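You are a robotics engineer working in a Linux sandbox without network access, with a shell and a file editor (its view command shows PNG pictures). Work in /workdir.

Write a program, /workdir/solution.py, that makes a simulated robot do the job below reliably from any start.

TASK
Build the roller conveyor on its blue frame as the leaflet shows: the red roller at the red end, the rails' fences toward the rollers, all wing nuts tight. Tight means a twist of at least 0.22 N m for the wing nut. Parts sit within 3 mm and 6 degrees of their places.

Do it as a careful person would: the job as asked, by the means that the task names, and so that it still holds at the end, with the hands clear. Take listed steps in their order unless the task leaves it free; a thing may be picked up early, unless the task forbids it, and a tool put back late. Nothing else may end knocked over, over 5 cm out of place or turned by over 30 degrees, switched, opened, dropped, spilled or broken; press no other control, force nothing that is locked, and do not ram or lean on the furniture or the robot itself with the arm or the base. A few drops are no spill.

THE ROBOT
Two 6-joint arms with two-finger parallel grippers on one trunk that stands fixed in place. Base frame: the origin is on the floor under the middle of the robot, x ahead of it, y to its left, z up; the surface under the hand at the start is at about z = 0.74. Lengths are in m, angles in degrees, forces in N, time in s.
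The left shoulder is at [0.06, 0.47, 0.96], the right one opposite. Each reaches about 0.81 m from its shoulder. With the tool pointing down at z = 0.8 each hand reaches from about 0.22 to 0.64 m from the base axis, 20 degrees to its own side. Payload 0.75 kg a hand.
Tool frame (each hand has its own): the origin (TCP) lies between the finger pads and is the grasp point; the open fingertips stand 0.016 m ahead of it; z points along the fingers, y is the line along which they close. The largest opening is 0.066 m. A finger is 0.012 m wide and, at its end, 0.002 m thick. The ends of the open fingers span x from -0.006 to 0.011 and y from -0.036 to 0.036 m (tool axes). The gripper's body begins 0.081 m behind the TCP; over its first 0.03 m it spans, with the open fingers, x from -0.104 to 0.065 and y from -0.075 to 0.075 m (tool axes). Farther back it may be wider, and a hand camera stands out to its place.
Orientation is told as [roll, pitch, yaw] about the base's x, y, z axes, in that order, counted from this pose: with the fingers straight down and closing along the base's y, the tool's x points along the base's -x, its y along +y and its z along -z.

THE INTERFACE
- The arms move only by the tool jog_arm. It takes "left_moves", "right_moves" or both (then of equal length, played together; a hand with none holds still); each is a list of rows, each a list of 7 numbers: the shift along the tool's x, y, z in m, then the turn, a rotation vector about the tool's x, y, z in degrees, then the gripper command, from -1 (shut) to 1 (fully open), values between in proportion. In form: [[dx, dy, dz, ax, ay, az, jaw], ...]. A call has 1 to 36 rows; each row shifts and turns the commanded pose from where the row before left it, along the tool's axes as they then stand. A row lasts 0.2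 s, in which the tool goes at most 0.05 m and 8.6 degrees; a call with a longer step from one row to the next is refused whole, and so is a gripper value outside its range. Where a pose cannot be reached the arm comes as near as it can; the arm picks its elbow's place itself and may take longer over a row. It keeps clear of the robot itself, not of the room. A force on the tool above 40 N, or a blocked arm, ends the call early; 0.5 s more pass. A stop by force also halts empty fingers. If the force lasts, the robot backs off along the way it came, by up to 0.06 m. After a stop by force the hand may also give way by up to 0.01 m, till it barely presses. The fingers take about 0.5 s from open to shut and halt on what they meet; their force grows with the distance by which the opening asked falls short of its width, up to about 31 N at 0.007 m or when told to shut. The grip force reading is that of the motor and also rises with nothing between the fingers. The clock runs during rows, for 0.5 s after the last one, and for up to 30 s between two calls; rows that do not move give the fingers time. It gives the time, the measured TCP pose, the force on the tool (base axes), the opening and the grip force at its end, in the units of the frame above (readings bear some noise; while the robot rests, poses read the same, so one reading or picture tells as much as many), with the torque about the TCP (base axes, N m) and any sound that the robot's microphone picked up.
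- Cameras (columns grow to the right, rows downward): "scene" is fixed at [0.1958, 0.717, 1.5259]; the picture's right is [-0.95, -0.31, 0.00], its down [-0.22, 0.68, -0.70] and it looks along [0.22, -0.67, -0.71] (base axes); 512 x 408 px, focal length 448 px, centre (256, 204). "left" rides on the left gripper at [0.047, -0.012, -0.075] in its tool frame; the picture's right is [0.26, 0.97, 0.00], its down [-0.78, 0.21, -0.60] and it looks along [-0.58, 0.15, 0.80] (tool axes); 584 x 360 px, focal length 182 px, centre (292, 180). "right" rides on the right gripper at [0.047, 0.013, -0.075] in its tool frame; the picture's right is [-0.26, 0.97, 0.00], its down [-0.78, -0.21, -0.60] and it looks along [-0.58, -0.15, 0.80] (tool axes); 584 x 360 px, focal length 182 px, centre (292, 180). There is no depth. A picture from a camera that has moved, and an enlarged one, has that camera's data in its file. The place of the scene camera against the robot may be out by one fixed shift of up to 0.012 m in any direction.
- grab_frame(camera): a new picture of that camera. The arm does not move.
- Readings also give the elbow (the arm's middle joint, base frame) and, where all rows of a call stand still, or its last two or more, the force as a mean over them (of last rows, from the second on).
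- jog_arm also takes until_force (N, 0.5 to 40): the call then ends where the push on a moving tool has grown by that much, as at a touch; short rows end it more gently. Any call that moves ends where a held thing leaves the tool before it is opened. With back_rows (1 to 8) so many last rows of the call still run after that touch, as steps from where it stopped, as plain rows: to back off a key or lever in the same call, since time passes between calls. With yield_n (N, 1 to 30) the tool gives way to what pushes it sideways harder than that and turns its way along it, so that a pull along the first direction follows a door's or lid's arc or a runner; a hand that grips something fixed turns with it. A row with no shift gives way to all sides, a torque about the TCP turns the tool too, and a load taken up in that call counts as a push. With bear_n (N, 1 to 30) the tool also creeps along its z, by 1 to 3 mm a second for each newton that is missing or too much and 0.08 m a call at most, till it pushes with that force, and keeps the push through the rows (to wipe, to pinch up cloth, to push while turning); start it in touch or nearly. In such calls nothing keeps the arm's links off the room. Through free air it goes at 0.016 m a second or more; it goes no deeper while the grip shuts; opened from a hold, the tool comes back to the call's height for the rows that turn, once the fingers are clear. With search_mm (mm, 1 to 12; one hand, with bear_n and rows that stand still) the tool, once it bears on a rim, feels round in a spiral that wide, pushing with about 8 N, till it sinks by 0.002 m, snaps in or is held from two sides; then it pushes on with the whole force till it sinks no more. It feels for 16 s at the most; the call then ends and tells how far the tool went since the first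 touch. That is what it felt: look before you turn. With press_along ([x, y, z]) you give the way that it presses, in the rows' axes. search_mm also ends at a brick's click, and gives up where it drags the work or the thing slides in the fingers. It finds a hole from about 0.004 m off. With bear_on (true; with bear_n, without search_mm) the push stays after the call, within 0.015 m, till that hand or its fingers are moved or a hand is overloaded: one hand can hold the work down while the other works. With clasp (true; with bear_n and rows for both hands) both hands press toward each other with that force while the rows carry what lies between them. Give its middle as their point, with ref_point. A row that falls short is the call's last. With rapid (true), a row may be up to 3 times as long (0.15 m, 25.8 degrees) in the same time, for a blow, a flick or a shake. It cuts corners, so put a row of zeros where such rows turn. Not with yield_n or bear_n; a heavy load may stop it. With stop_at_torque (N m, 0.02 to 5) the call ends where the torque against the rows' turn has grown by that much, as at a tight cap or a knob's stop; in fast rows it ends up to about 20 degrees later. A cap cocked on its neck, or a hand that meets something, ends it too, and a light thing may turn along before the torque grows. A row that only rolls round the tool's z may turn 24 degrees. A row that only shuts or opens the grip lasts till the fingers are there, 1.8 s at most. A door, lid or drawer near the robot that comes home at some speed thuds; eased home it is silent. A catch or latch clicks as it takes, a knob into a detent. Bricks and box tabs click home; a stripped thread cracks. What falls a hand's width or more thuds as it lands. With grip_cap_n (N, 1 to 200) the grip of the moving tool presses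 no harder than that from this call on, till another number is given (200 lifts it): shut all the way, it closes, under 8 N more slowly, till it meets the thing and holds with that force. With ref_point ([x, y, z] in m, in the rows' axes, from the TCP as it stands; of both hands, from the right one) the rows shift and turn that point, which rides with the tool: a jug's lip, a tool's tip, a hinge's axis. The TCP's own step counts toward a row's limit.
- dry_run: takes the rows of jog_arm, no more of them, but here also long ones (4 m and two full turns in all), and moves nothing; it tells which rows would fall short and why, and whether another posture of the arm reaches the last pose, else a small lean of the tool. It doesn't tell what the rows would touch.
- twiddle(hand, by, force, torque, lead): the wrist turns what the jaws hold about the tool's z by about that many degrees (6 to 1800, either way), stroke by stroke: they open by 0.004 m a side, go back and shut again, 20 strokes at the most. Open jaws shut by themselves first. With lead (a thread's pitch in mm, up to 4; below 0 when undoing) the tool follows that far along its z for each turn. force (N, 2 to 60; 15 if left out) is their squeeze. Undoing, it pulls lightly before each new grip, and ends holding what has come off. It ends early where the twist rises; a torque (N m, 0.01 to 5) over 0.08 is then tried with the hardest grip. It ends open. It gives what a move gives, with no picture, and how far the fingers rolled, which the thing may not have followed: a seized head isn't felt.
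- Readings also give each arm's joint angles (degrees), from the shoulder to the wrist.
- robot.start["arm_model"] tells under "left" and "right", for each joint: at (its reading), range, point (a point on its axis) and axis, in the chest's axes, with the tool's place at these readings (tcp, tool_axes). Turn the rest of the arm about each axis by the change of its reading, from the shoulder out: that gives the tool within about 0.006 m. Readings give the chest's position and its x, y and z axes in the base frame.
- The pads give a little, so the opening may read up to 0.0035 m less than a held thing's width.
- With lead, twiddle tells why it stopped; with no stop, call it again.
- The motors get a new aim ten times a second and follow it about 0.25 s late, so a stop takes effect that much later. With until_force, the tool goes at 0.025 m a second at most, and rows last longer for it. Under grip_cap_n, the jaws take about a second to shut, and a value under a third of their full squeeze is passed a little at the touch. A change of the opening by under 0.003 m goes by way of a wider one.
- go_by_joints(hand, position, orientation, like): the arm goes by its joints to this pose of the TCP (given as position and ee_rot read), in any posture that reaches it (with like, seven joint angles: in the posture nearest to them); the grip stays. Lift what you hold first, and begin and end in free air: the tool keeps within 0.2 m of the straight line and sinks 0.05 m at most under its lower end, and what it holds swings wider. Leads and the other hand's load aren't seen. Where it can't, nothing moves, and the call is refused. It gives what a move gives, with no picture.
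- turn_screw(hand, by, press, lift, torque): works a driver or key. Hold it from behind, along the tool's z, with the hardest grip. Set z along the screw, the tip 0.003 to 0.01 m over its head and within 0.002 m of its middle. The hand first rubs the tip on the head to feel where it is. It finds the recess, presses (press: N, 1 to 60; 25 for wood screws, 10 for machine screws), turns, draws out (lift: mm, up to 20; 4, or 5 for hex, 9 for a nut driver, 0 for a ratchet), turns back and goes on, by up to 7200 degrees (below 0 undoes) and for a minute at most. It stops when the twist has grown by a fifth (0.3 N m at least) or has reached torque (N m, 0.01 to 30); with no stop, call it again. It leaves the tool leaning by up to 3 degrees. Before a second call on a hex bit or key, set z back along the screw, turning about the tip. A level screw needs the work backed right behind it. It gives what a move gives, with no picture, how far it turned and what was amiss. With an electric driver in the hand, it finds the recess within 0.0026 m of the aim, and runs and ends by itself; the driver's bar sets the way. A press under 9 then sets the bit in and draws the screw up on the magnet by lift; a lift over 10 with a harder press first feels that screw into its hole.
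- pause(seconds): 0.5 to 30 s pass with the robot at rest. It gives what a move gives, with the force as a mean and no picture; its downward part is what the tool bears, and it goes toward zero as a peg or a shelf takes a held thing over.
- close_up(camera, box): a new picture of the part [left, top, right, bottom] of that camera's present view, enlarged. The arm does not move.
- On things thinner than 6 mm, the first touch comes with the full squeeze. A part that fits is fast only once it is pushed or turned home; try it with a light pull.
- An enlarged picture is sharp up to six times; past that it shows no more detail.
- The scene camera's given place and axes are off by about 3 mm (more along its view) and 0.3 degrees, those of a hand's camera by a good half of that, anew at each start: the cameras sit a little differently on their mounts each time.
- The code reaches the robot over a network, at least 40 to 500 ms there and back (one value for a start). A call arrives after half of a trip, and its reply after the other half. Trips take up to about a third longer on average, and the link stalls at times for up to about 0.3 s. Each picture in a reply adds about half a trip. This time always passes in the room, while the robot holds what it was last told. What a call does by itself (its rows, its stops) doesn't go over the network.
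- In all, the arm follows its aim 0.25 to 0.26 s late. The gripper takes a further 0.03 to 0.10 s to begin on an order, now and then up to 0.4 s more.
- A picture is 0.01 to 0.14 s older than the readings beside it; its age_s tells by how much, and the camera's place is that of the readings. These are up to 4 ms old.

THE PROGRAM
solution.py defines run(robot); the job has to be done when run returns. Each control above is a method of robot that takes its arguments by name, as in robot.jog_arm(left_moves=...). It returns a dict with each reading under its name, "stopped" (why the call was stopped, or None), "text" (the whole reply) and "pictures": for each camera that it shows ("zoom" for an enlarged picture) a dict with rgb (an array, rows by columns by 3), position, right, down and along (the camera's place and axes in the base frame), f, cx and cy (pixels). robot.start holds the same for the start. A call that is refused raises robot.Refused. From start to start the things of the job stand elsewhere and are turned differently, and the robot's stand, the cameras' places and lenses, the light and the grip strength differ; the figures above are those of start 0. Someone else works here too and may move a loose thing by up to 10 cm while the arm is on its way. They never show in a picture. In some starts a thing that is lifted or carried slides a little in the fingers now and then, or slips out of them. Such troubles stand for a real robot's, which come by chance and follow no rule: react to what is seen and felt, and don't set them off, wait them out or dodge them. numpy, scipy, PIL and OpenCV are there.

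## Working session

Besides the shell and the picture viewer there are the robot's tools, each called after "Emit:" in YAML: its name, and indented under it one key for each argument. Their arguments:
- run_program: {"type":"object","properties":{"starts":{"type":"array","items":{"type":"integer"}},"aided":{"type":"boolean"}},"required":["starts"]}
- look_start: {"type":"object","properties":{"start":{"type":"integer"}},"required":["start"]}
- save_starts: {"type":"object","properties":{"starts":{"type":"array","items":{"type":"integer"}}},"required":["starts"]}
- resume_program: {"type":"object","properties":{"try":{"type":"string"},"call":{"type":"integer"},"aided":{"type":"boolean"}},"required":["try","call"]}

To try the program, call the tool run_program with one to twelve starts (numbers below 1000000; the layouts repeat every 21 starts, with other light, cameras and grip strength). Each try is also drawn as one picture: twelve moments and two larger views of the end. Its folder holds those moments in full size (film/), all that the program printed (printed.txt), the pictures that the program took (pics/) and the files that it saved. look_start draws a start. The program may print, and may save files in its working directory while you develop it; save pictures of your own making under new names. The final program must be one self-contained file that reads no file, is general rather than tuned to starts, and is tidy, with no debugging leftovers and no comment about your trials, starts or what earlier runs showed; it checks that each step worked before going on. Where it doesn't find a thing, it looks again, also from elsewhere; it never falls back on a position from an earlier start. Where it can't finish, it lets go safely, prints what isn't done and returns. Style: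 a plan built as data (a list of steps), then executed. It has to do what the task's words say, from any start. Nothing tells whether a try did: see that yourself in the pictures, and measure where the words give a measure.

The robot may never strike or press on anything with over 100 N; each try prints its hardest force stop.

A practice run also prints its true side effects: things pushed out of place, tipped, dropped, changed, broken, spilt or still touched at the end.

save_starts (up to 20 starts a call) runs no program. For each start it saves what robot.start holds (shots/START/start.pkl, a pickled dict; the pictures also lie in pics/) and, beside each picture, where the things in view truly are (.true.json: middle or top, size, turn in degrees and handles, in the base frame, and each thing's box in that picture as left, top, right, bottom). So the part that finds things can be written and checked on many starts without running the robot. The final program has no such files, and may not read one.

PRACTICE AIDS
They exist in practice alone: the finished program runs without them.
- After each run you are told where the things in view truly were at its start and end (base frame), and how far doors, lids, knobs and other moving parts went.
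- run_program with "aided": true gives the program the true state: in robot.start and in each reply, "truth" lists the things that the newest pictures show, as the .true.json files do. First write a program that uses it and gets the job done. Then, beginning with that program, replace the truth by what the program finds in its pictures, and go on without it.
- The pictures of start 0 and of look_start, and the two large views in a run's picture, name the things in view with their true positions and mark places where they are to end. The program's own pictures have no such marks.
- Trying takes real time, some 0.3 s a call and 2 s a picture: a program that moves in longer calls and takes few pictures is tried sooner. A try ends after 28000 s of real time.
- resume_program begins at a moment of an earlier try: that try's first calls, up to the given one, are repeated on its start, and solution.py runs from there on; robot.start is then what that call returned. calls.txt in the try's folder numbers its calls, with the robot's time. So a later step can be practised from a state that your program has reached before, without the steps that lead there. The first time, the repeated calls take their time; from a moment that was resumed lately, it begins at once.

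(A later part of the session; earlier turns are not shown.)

```bash
cd /workdir && ls && cat build.sh && wc -l src/*.py
```

```text
build.sh
dev
lg.sh
mont.py
pics
runs
shots
solution.py
src
start0
stats.py
#!/bin/sh
cd /workdir/src && cat [a-z]_*.py > /workdir/dev/conv.py && grep -v '#DEV' /workdir/dev/conv.py > /workdir/dev/final.py
  226 src/a_geometry.py
   76 src/b_parts.py
   75 src/c_belief.py
  199 src/d_arm.py
  167 src/e_vision.py
  211 src/f_bench.py
  134 src/g_moves.py
  150 src/h_plan.py
  236 src/i_hands.py
  114 src/j_job.py
 1588 total
```

```bash
cd /workdir && cat src/a_*.py src/b_*.py
```

```text
"""Builds the roller conveyor on its blue frame with two arms and their hand cameras.

Lengths are in mm and angles in radians. Places are in the base frame, with z = 0 on the table.
"""
from collections import namedtuple
from itertools import product

import cv2
import numpy as np
from scipy.spatial import ConvexHull
from scipy.spatial.transform import Rotation

DEG = np.pi / 180
TABLE_Z = 740.0
UP = np.array([0.0, 0.0, 1.0])


class Trouble(Exception):
    """Something did not work out; the step that met it may be tried again."""


# ---------------------------------------------------------------- poses

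def pose(x=0.0, y=0.0, z=0.0, turn=(0, 0, 0)):
    """A 4 x 4 pose from a shift and a rotation vector."""
    T = np.eye(4)
    T[:3, :3] = cv2.Rodrigues(np.array(turn, float))[0]
    T[:3, 3] = x, y, z
    return T


def rx(angle):
    return pose(turn=(angle, 0, 0))


def ry(angle):
    return pose(turn=(0, angle, 0))


def rz(angle):
    return pose(turn=(0, 0, angle))


def inv(T):
    back = np.eye(4)
    back[:3, :3] = T[:3, :3].T
    back[:3, 3] = -T[:3, 3] @ T[:3, :3]
    return back


def apply(T, points):
    return np.asarray(points) @ T[:3, :3].T + T[:3, 3]


def moved(T, by):
    """T shifted by by[:3] and turned by by[3:], both in its own axes."""
    return T @ pose(*by[:3], turn=by[3:])


def between(A, B):
    """The six numbers that move A to B."""
    T = inv(A) @ B
    return np.r_[T[:3, 3], Rotation.from_matrix(T[:3, :3]).as_rotvec()]


def raised(T, height):
    return pose(z=height) @ T


def norm(v):
    return np.linalg.norm(v, axis=-1)


def unit(v):
    return v / (norm(v)[..., None] + 1e-12)


def swing(a, b):
    """The shortest turn that takes direction a to direction b."""
    axis = np.cross(a, b)
    return pose(turn=unit(axis) * np.arctan2(norm(axis), np.dot(a, b)))


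def adjoint(T):
    """Maps a small motion in the axes of T to the same motion about the world's origin."""
    A = np.zeros((6, 6))
    A[:3, :3] = A[3:, 3:] = T[:3, :3]
    A[:3, 3:] = np.cross(T[:3, 3], T[:3, :3].T).T
    return A


def ramp(value, zero, one):
    return np.clip((value - zero) / (one - zero), 0, 1)


# ---------------------------------------------------------------- shapes

class Shape:
    """A union of convex solids, with sample points along its edges and along rims that are drawn on it."""

    def __init__(self, solids, spacing, rims=(), exact_above=-np.inf, rounding=0.1):
        self.solids, self.rounding = [np.array(solid, float) for solid in solids], rounding
        self.corners = np.vstack(self.solids)
        self.middle = (self.corners.min(0) + self.corners.max(0)) / 2
        self.radius = norm(self.corners - self.middle).max()
        planes, self.first_plane, rows = [], [], []
        for solid in self.solids:
            hull = ConvexHull(solid)
            self.first_plane.append(len(planes))
            planes += list(np.unique(hull.equations.round(6), axis=0))
            for (i, k), j in np.ndenumerate(hull.neighbors):
                n1, n2 = hull.equations[[i, j], :3]
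                if j > i and n1 @ n2 < 0.9995:
                    a, b = solid[np.delete(hull.simplices[i], k)]
                    count = max(1, round(norm(b - a) / spacing))
                    rows += [(a + (b - a) * (m + 0.5) / count, unit(b - a), n1, n2) for m in range(count)]
        for rim in map(np.array, rims):
            face = unit(np.cross(rim[1] - rim[0], rim[2] - rim[1]))
            rows += [((a + b) / 2, unit(b - a), face, face) for a, b in zip(rim, np.roll(rim, 1, 0))]
        self.planes = np.array(planes, np.float32)
        rows = np.array([row for row in rows if row[0][2] > exact_above])
        for face in (2, 3):
            rows = rows[self.distance(rows[:, 0] + 0.2 * rows[:, face]) > 0.05]
        self.points, self.along, self.face1, self.face2 = rows.transpose(1, 0, 2)
        self.outposts = self.points[np.unique((self.points / 4).round(), axis=0, return_index=True)[1]]
        bend = (self.face1 * self.face2).sum(1)
        self.sharp = (bend < 0.6) | (bend > 0.9999)

    def heights(self, points):
        return np.float32(points) @ self.planes[:, :3].T + self.planes[:, 3]

    def distance(self, points):
        """A lower bound of each point's distance from the shape; below zero inside it."""
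        return np.maximum.reduceat(self.heights(points), self.first_plane, axis=1).min(1)

    def hides(self, points, eye, grown):
        """Which points lie behind the shape, made thicker by `grown`, as seen from the eye."""
        a, b = self.heights(points) - grown, self.heights(eye) - grown
        crossing = a / np.where(a == b, 1e-6, a - b)
        enter = np.where(a > 0, np.where(b > 0, 2, crossing), 0)
        leave = np.where((a <= 0) & (b > 0), crossing, 1)
        return (np.maximum.reduceat(enter, self.first_plane, axis=1)
                < np.minimum.reduceat(leave, self.first_plane, axis=1)).any(1)


BOTH = (-1, 1)
NOTCH_X, NOTCH_YS = 69.9, (-105, -35, 35, 105)
STUD_X, STUD_Y, STUD_TOP = 76.0, 148.0, 77.0
FRAME_TOP, RAIL_THICKNESS = 59.5, 3.0
FRAME_HALF_X, FRAME_HALF_Y = 88.0, 160.0


def box(xs, ys, zs):
    return list(product(xs, ys, zs))


def about(middle, half):
    return middle - half, middle + half


def ring(radius, z, count=24, x=0, y=0):
    return [(x + radius * np.cos(a), y + radius * np.sin(a), z) for a in np.arange(count) * 2 * np.pi / count]


def frame_shape():
    """x runs across the conveyor and y along it, with the red end at -y."""
    solids = [box(about(0, STUD_X), about(end * 147.9, 9.9), (7.2, 27)) for end in BOTH]
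    for side, end in product(BOTH, BOTH):
        x, y = side * 75.8, end * 147.9
        solids.append(box(about(x, 11.65), about(y, 11.35), (1.5, FRAME_TOP - 0.15)))
        stud = (16, side * STUD_X, end * STUD_Y)
        solids.append(ring(4, 58, *stud) + ring(4, STUD_TOP - 1, *stud) + ring(3.2, STUD_TOP, *stud))
    cuts = [-137] + [y for notch in NOTCH_YS for y in about(notch, 9.4)] + [137]
    for x in about(0, NOTCH_X):
        solids.append(box(about(x, 2.5), about(0, 137), (12, 35.5)))
        for a, b in zip(cuts[::2], cuts[1::2]):
            solids.append(box(about(x, 2.5), (a, b), (34.5, 57.5)) + box(about(x, 1.8), (a + 0.7, b - 0.7), [FRAME_TOP]))
    return Shape(solids, 3)


def bush_shape():
    """x runs along the side plate that it sits on, y along the axle."""
    solids = []
    for ys, half, z0 in (((-7, -3.15), 12.85, 0), ((3.15, 7), 12.85, 0), ((-3.5, 3.5), 8.9, 4)):
        solids.append(box(about(0, half), ys, (z0, 13.25)))
        prong = ((4.45, z0), (half, z0), (half, 27.3), (5.55, 27.3), (4.45, 25.4))
        solids += [[(side * x, y, z) for x, z in prong for y in ys] for side in BOTH]
    for side, start in product(BOTH, (0, 30, 60)):
        arc = [(4.45 * np.sin(a * DEG), 17.7 - 4.45 * np.cos(a * DEG)) for a in (start, start + 30)]
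        solids.append([(side * x, y, z) for x, z in arc + [(5.5, 12.3)] for y in about(0, 7)])
    return Shape(solids, 1.5)


def roller_shape():
    """The axle runs along x."""
    return Shape([[(z, x, y) for x, y, z in ring(radius, -half, count) + ring(radius, half, count)]
                  for radius, half, count in ((20, 57.9, 40), (16.4, 59.6, 32), (4, 77.4, 16))], 3)


def rail_shape():
    """x runs along the rail, and the fence stands at +y."""
    solids = [box(about(0, 160), about(0, 11.85), (0, RAIL_THICKNESS)), box(about(0, 107.4), (9.25, 11.85), (0, 29.8))]
    return Shape(solids, 3, [ring(4.7, RAIL_THICKNESS, x=x) for x in about(0, STUD_Y)])


def nut_shape():
    """The wings stand out along x."""
    wing = ((6.4, 1.9), (10.3, 1.9), (19.2, 13.4), (18, 20), (12.7, 20), (6.4, 10.2))
    solids = [[(side * x, y, z) for x, z in wing for y in about(0, 1.55)] for side in BOTH]
    return Shape(solids + [ring(8.1, 0) + ring(8, 10.6)], 1.5, [ring(5, 10.6)], rounding=0.2)


def finger_shape(side):
    """One finger in tool axes, with the gripper shut."""
    def slab(outline):
        return [(x, side * (0.07 + 0.1 * (16.6 - z) + out), z) for x, z, thick in outline for out in (0, thick)]
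    waist = [(19.7, -40, 21.1), (-21.7, -40, 21.1)]
    knuckle = [(x, z, 19) for x, z, _ in ring(7.9, 0, 16, 23, -53.4)]
    return Shape([slab(waist + [(8.63, 16.6, 1.1), (-1.74, 16.6, 1.1)]),
                  slab(waist + knuckle + [(-27.3, -56, 21.1), (-27.3, -68, 21.1)])], 2, exact_above=-36)


FINGERS = [finger_shape(side) for side in BOTH]
FINGERTIP = np.array([3.45, 0, 16.6])
PALM = Shape([box((-104, 65), about(0, 75), (-130, -81)), box((35, 65), about(0, 32), (-90, -61))], 15)



# ---------------------------------------------------------------- the kit

# T: the tool's pose in the part's axes; width: of the part between the shut fingers; span: what the open fingers
# must clear; cost: how much less sure this grip is; fitting: whether the part can be put into the conveyor with it;
# spin: by how many degrees the part may turn about its own z as the fingers shut.
Grip = namedtuple("Grip", "T width span cost fitting spin")

# colour: what to search the pictures for; rests: how it can lie, the usual way first;
# twins: the turns that leave it looking the same; entry: how far it sinks after it first meets the frame.
Kind = namedtuple("Kind", "name shape colour rests twins grips entry")

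# A part's place in the conveyor, in the frame's axes.
Seat = namedtuple("Seat", "kind T")

BUSH_Z, ROLLER_Z, NUT_Z = 31.5, 48.9, FRAME_TOP + RAIL_THICKNESS
TILTS = list(range(-50, 51, 5))
ALL_ROUND = TILTS + [side * tilt for side in BOTH for tilt in (65, 80, 90, 105, 125, 135, 155)] + [180]


def grips(point, depth, yaws, width, tilts=TILTS, fitting=-1, cost=0.0, span=0.0, spin=0.0):
    """Grips with the fingertips that deep past a point, tilted about the line along which the fingers close."""
    return [Grip(pose(*point) @ rz(yaw * DEG) @ ry(np.pi + tilt * DEG) @ pose(*(depth * UP - FINGERTIP)),
                 width, max(width, span), cost, abs(tilt) <= fitting, spin) for yaw in yaws for tilt in tilts]


def lying(shape, turn):
    return raised(turn, -apply(turn, shape.corners)[:, 2].min())


def kinds():
    half_turns, far = [pose(), rz(np.pi)], [tilt for tilt in TILTS if abs(tilt) >= 30]
    frame, bush, roller, rail, nut = frame_shape(), bush_shape(), roller_shape(), rail_shape(), nut_shape()
    yield Kind("frame", frame, "blue", [pose()], [pose()], grips((-NOTCH_X, 0, 41.5), 0, (-90, 90), 5), 0)
    yield Kind("saddle bush", bush, "grey",
               [lying(bush, turn) for turn in (pose(), rx(np.pi / 2), ry(np.pi / 2), rx(np.pi))], half_turns,
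               grips((0, 0, 12.5), 3.5, [0], 14.1, ALL_ROUND, fitting=35)
               + grips((0, 0, 14), 2.5, [90], 25.8, ALL_ROUND, cost=0.2)
               + grips((0, 0, 12.5), 3.5, (-25, 25), 14.1, far, cost=1.5, span=24, spin=12)
               + grips((0, 0, 12.5), 3.5, (70, 110), 25.8, far, cost=1.5, span=30, spin=10), FRAME_TOP - BUSH_Z)
    for name, colour in (("steel roller", "grey"), ("red roller", "red")):
        yield Kind(name, roller, colour, [pose(z=35), pose(z=20)],
                   [turn @ rx(spin * DEG) for turn in half_turns for spin in range(-15, 16, 5)],
                   grips((0, 0, 0), 8, [0], 40, fitting=30), FRAME_TOP + 4 - ROLLER_Z)
    yield Kind("guide rail", rail, "yellow", [pose(), lying(rail, rx(-np.pi / 2))], [pose()],
               grips((0, 10.5, 12), 0, (0, 180), 3, fitting=35), STUD_TOP - FRAME_TOP)
    on_side = [rx(np.pi / 2) @ rz(side * 15 * DEG) for side in BOTH] + [rx(124 * DEG)]
    yield Kind("wing nut", nut, "grey", [lying(nut, turn) for turn in [pose()] + on_side], half_turns,
               [Grip(rz(-14 * DEG) @ pose(-0.5, 0, 3 + FINGERTIP[2]) @ ry(np.pi), 16, 16, 0, True, 5)]
               + grips((0, 0, 6.5), 2.5, (-14, 14), 16, cost=0.1, spin=5)
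               + grips((0, 0, 13.4), 5, [90], 38, cost=0.6, spin=3)
               + grips((0, 0, 6.5), 2.5, (-38, 38), 16, far, cost=1.5, span=27, spin=15)
               + grips((0, 0, 11), 0, (75, 90, 105), 37, ALL_ROUND, cost=2, span=39, spin=8), 3.5)


FRAME, BUSH, STEEL_ROLLER, RED_ROLLER, RAIL, NUT = kinds()
FRAME_WITH_RAILS = FRAME._replace(grips=grips((10.5 - STUD_X, 0, FRAME_TOP + 12), 0, (-90, 90), 3))
NUT_GRIP = NUT.grips[0]

BUSH_SEATS = [Seat(BUSH, pose(side * NOTCH_X, y, BUSH_Z) @ rz(np.pi / 2)) for y in NOTCH_YS for side in BOTH]
STEEL_SEATS = [Seat(STEEL_ROLLER, pose(0, y, ROLLER_Z)) for y in NOTCH_YS[1:]]
RED_SEAT = Seat(RED_ROLLER, pose(0, NOTCH_YS[0], ROLLER_Z))
RAIL_SEATS = [Seat(RAIL, pose(-side * STUD_X, 0, FRAME_TOP) @ rz(-side * np.pi / 2)) for side in BOTH]
RED_END_NUTS, BLUE_END_NUTS = ([Seat(NUT, pose(-side * STUD_X, end * STUD_Y, NUT_Z)) for side in BOTH] for end in BOTH)
SEATS = BUSH_SEATS + STEEL_SEATS + [RED_SEAT] + RAIL_SEATS + BLUE_END_NUTS + RED_END_NUTS
KIT = [FRAME] + [RAIL] * 2 + [RED_ROLLER] + [STEEL_ROLLER] * 3 + [BUSH] * 8 + [NUT] * 4


def seated(kind, T, seat):
    """Whether a part at T sits in that place. A nut may be anywhere on its stud, and a roller turned about its axle."""
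    T = inv(seat) @ T
    if kind is NUT:
        return norm(T[:2, 3]) < 2 and abs(T[2, 3]) < STUD_TOP - NUT_Z and T[2, 2] > 0.99
    upright = T[2, 2] > np.cos(5 * DEG) or kind.shape is RED_ROLLER.shape
    return norm(T[:3, 3]) < 2.7 and upright and max((T @ twin)[0, 0] for twin in kind.twins) > np.cos(5 * DEG)
```

```bash
cd /workdir && cat src/c_*.py src/d_*.py
```

```text
# ---------------------------------------------------------------- where things are

class Belief:
    """A Kalman filter over the joints' offsets, the cameras' mounts and the poses of all things."""

    def __init__(self):
        self.nodes, self.cov = [], np.zeros((0, 0))

    def add(self, node):
        self.nodes.append(node)
        self.cov = np.pad(self.cov, (0, 6))
        return slice(len(self.cov) - 6, len(self.cov))

    def blur(self, node, cov, kept=1.0):
        """Keeps that share of what is known about the node and adds doubt."""
        self.cov[node.slot] *= kept
        self.cov[:, node.slot] *= kept
        self.cov[node.slot, node.slot] += cov

    def predict(self, camera, node):
        """The node's pose in the camera's axes, its derivative by the state and its covariance."""
        T = node.world()
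        A = adjoint(inv(T)) @ (node.motions() - camera.motions())
        return inv(camera.world()) @ T, A, A @ self.cov @ A.T

    def update(self, camera, node, seen, information):
        """Takes in that the camera has seen the node at that pose."""
        done = np.zeros(len(self.cov))
        for _ in range(3):
            T, A, S = self.predict(camera, node)
            gain = self.cov @ A.T @ information @ np.linalg.inv(S @ information + np.eye(6))
            change = gain @ (between(T, seen) + A @ done) - done
            done += change
            for other in self.nodes:
                other.nudge(change[other.slot])
        self.cov -= gain @ (A @ self.cov)
        self.cov = (self.cov + self.cov.T) / 2


def variances(spread):
    """A covariance from three deviations in mm and three in degrees."""
    return np.diag((np.array(spread) * [1, 1, 1, DEG, DEG, DEG]) ** 2)


class Node:
    """An uncertain pose, fixed to its parent or, with none, to the table."""

    def __init__(self, belief, parent=None, T=None, spread=0.0, shape=None):
        self.belief, self.slot, self.shape = belief, belief.add(self), shape
        self.put(parent, pose() if T is None else T, spread)

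    def put(self, parent, T, spread):
        self.parent, self.T = parent, T
        self.loosen(spread, kept=0)

    def loosen(self, spread, kept=1.0):
        """Adds doubt, given in the parent's axes."""
        B = np.kron(np.eye(2), self.T[:3, :3].T)
        self.belief.blur(self, B @ variances(spread) @ B.T, kept)

    def world(self):
        return self.parent.world() @ self.T if self.parent else self.T

    def motions(self):
        J = self.parent.motions() if self.parent else np.zeros((6, len(self.belief.cov)))
        J[:, self.slot] = self.own_motions()
        return J

    def own_motions(self):
        return adjoint(self.world())

    def nudge(self, by):
        self.T = moved(self.T, by)


# ---------------------------------------------------------------- arms

UPPER_ARM, ELBOW_JOG, FOREARM, HAND = 300.0, 60.0, 300.0, 200.0
JOINT_AXES = (2, 1, 1, 2, 1, 2)
LINKS = (pose(), pose(ELBOW_JOG, 0, UPPER_ARM), pose(z=FOREARM), pose(), pose(), pose(z=HAND))
JOINT_MIN = np.array([-120, -80, 15, -100, 15, -166]) * DEG
JOINT_MAX = np.array([120, 67.5, 150, 100, 118, 166]) * DEG
LONGEST_REACH = 600.0
WIDEST = 66.0


def chain(shoulder, q):
    """The tool's pose and each joint's motion about the world's origin."""
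    T, motions = pose(*shoulder), np.zeros((6, 6))
    places = np.zeros((6, 3))
    for j, (axis, link) in enumerate(zip(JOINT_AXES, LINKS)):
        places[j], motions[3:, j] = T[:3, 3], T[:3, axis]
        T = T @ pose(turn=np.eye(3)[axis] * q[j]) @ link
    motions[:3] = np.cross(places, motions[3:].T).T
    return T, motions


def joints_for(shoulder, T, longest=605.0):
    """Joint angles for one tool pose or a stack of them, and how far the wrist would be from the shoulder."""
    wrist = T[..., :3, 3] - HAND * T[..., :3, 2] - shoulder
    reach = norm(wrist)
    span, upper = np.clip(reach, 50, longest), np.hypot(UPPER_ARM, ELBOW_JOG)
    slope, waist = np.arccos(wrist[..., 2] / reach), np.arctan2(wrist[..., 1], wrist[..., 0])
    lift = slope - np.arccos((upper ** 2 + span ** 2 - FOREARM ** 2) / (2 * upper * span))
    lift = lift - np.arctan2(ELBOW_JOG, UPPER_ARM)
    pitch = slope + np.arccos((FOREARM ** 2 + span ** 2 - upper ** 2) / (2 * FOREARM * span))
    R = Rotation.from_euler("ZY", np.stack([waist, pitch], -1)).inv().as_matrix() @ T[..., :3, :3]
    return np.stack([waist, lift, pitch - lift, np.arctan2(R[..., 1, 2], R[..., 0, 2]),
                     np.arccos(R[..., 2, 2]), np.arctan2(R[..., 2, 1], -R[..., 2, 0])], -1), reach


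class Joints(Node):
    """The tool's pose by the joints' readings and their offsets."""

    def __init__(self, belief, shoulder):
        self.shoulder, self.reading, self.offset = shoulder, np.zeros(6), np.zeros(6)
        super().__init__(belief)
        belief.blur(self, np.diag((np.array([1.2, 1, 1, 3.5, 2.5, 3]) * DEG) ** 2))

    def own_motions(self):
        return self.axes

    def nudge(self, by):
        self.offset = self.offset + by
        self.T, self.axes = chain(self.shoulder, self.reading + self.offset)


class Arm:
    """Moves one arm by its joints, leading each by the slack that its friction gives it."""

    WOBBLE = np.array([0.5, 0.5, 0.5, 0.12, 0.12, 0.12])
    SAG = np.array([0, 0.4, 0, 0, 0, 0]) * DEG
    SLACK = np.array([0.3, 0.72, 0.42, 0.1, 0.08, 0.22]) * DEG
    TRIAL_SHIFTS = np.array(list(product(*[np.linspace(-8, 8, 33)] * 3))) * [1, 1, 2.5]

    def __init__(self, robot, belief, name):
        self.robot, self.name = robot, name
        self.side = 1 if name == "left" else -1
        self.shoulder = np.array([60, 470 * self.side, 960 - TABLE_Z])
        self.joints = Joints(belief, self.shoulder)
        self.tool = Node(belief, self.joints, spread=self.WOBBLE)
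        self.fingers = [Node(belief, self.tool, shape=shape) for shape in FINGERS]
        self.read(robot.start)
        picture = robot.start["pictures"][name]
        u, _, vt = np.linalg.svd(np.c_[picture["right"], picture["down"], picture["along"]])
        lens = pose(*(np.array(picture["position"]) * 1000 - TABLE_Z * UP))
        lens[:3, :3] = u @ vt
        self.camera = Node(belief, self.tool, inv(self.tool.world()) @ lens, (2, 2, 2, 0.25, 0.25, 0.25))
        self.whole_view = Picture(picture)
        self.aim, self.jaw = self.joints.reading, WIDEST

    @property
    def q(self):
        return self.joints.reading + self.joints.offset

    def read(self, reply):
        T = pose(*(np.array(reply[self.name + "_position"]) * 1000 - TABLE_Z * UP))
        T[:3, :3] = Rotation.from_euler("xyz", reply[self.name + "_ee_rot"], degrees=True).as_matrix() * [-1, 1, -1]
        reading = joints_for(self.shoulder, T)[0]
        kept = 0.99 * np.exp(-norm(reading - self.joints.reading) / (30 * DEG))
        self.tool.T = moved(pose(), kept * between(pose(), self.tool.T))
        self.tool.loosen(self.WOBBLE * np.sqrt(1 - kept ** 2), kept)
        self.joints.reading = reading
        self.joints.nudge(0)
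        self.reply, self.opening = reply, reply[self.name + "_opening"] * 1000
        for side, finger in zip(BOTH, self.fingers):
            finger.put(self.tool, pose(y=side * self.opening / 2), (0.05, 0.2, 0.05, 0.05, 0.05, 0.05))

    def solve(self, T):
        return joints_for(self.shoulder, T @ inv(self.tool.T), LONGEST_REACH)[0]

    def strain(self, T):
        """How awkward tool poses are for this arm: infinite where it cannot work in them."""
        q, reach = joints_for(self.shoulder, T)
        able = ((q > JOINT_MIN) & (q < JOINT_MAX)).all(-1) & (reach < LONGEST_REACH - 8)
        lean = np.arccos(np.clip(-T[..., 2, 2], -1, 1))
        cost = (lean / (30 * DEG)) ** 2 + ramp(reach, 550, 590) ** 2 + 0.3 * (q[..., 5] / np.pi) ** 2
        return np.where(able, cost, np.inf)

    def send(self, aims, jaw, **options):
        """Plays one row for each aim. Tells why the robot stopped early, if it did."""
        self.jaw = float(np.clip(jaw, 0, WIDEST))
        for first in range(0, len(aims), 36):
            rows, at = [], chain(self.shoulder, self.aim)[0]
            for self.aim in aims[first:first + 36]:
                to = chain(self.shoulder, self.aim)[0]
                rows.append([*(between(at, to) / [1000, 1000, 1000, DEG, DEG, DEG]).tolist(), 2 * self.jaw / WIDEST - 1])
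                at = to
            self.read(self.robot.jog_arm(**{self.name + "_moves": rows}, **options))
            if self.reply["stopped"]:
                self.aim = self.joints.reading - self.SAG
                return self.reply["stopped"]
        return None

    def take_up_slack(self, went):
        """After a free move, each joint that went somewhere trails its aim by about its whole slack."""
        lead = np.clip(self.aim + self.SAG - self.joints.reading, -self.SLACK, self.SLACK)
        trailing = np.where(abs(went) > 0.12 * DEG, self.SLACK * np.sign(went), lead)
        self.aim = self.joints.reading - self.SAG + 0.6 * lead + 0.4 * trailing

    def glide(self, path, jaw=None, speed=40.0, touching=False):
        """Goes through a list of joint angles, at `speed` mm a row at most."""
        aims, at, aim = [], self.q, self.aim
        for goal in path:
            end = goal - self.joints.offset - self.SAG + self.SLACK * np.clip((goal - at) / (0.2 * DEG), -1, 1)
            T, axes = chain(self.shoulder, (at + goal) / 2)
            motion = adjoint(inv(T)) @ axes @ (end - aim)
            count = int(max(norm(motion[:3]) / speed, norm(motion[3:]) / (7 * DEG))) + 1
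            aims += list(np.linspace(aim, end, count + 1)[1:])
            last, at, aim = at, goal, end
        if len(aims) > 1:
            aims.insert(-1, 0.7 * aims[-1] + 0.3 * aims[-2])
        if self.send(aims + aims[-1:], self.jaw if jaw is None else jaw):
            raise Trouble(f"the {self.name} arm was stopped: {self.reply['stopped']}")
        if not touching:
            self.take_up_slack(self.q - last)

    def shift_aim(self, by, yaw=0.0):
        T = chain(self.shoulder, self.aim)[0]
        if self.send([joints_for(self.shoulder, pose(*by) @ T @ pose(turn=yaw * T[2, :3]))[0]] * 2, self.jaw):
            raise Trouble(f"the {self.name} arm was stopped: {self.reply['stopped']}")

    def inch(self, by, touching=False):
        """Shifts the tool a little, by the shift of the aim that does it best through the joints' slack.

        Against something fixed it presses instead, the harder the longer the shift is.
        """
        J = adjoint(pose(*-self.joints.T[:3, 3])) @ self.joints.axes
        shifts, before = self.TRIAL_SHIFTS + by, self.q
        lead = self.aim + self.SAG - self.joints.reading + shifts @ np.linalg.inv(J)[:, :3].T
        miss = (lead - np.clip(lead, -self.SLACK, self.SLACK)) @ J[:3].T - by
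        best = shifts[(norm(miss * [1, 1, 0.5]) ** 2 + 0.001 * norm(shifts) ** 2).argmin()]
        self.shift_aim(best)
        LOG(2, 'inch', by, 'cmd', best, 'went', J[:3] @ (self.q - before), 'F', self.reply[self.name + '_ft_force'])  #DEV
        if not touching:
            self.take_up_slack(self.q - before)

    def line(self, T, jaw=None, **options):
        """Goes straight to a tool pose."""
        start = self.tool.world()
        way = between(start, T)
        count = int(norm(way[:3]) / 12) + 1
        self.glide([self.solve(moved(start, way * (k + 1) / count)) for k in range(count)], jaw, **options)

    def settle(self, T, point, within):
        """Works a point, given in tool axes, to where it would be with the tool at T."""
        for attempt in range(12):
            miss = apply(T, point) - apply(self.tool.world(), point)
            if norm(miss / within) < max(1, attempt / 5):
                LOG(1, 'settle', attempt, miss, between(self.tool.world(), T)[3:] / DEG)  #DEV
                return
            if norm(miss) > 30:
                break
            self.inch(0.85 * miss)
        raise Trouble(f"the {self.name} hand does not get to its place")

    def roll(self, angle, degrees_a_row=15, **options):
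        """Turns the last joint alone. Tells whether it was stopped."""
        count = int(abs(angle) / (degrees_a_row * DEG)) + 1
        return bool(self.send(list(np.linspace(self.aim, self.aim + np.eye(6)[5] * angle, count + 1)[1:]), self.jaw, **options))

    def twist(self):
        """The torque against a clockwise turn of a hand that points down, in N m."""
        return self.reply[self.name + "_moment"][2]

    def grip(self, width):
        self.send([self.aim] * 3, width)

    def release(self, width):
        """Stops pushing and opens the fingers."""
        T = chain(self.shoulder, self.aim)[0]
        T[:3, 3] = chain(self.shoulder, self.joints.reading - self.SAG)[0][:3, 3]
        self.send([joints_for(self.shoulder, T)[0]] * 3, width)
```

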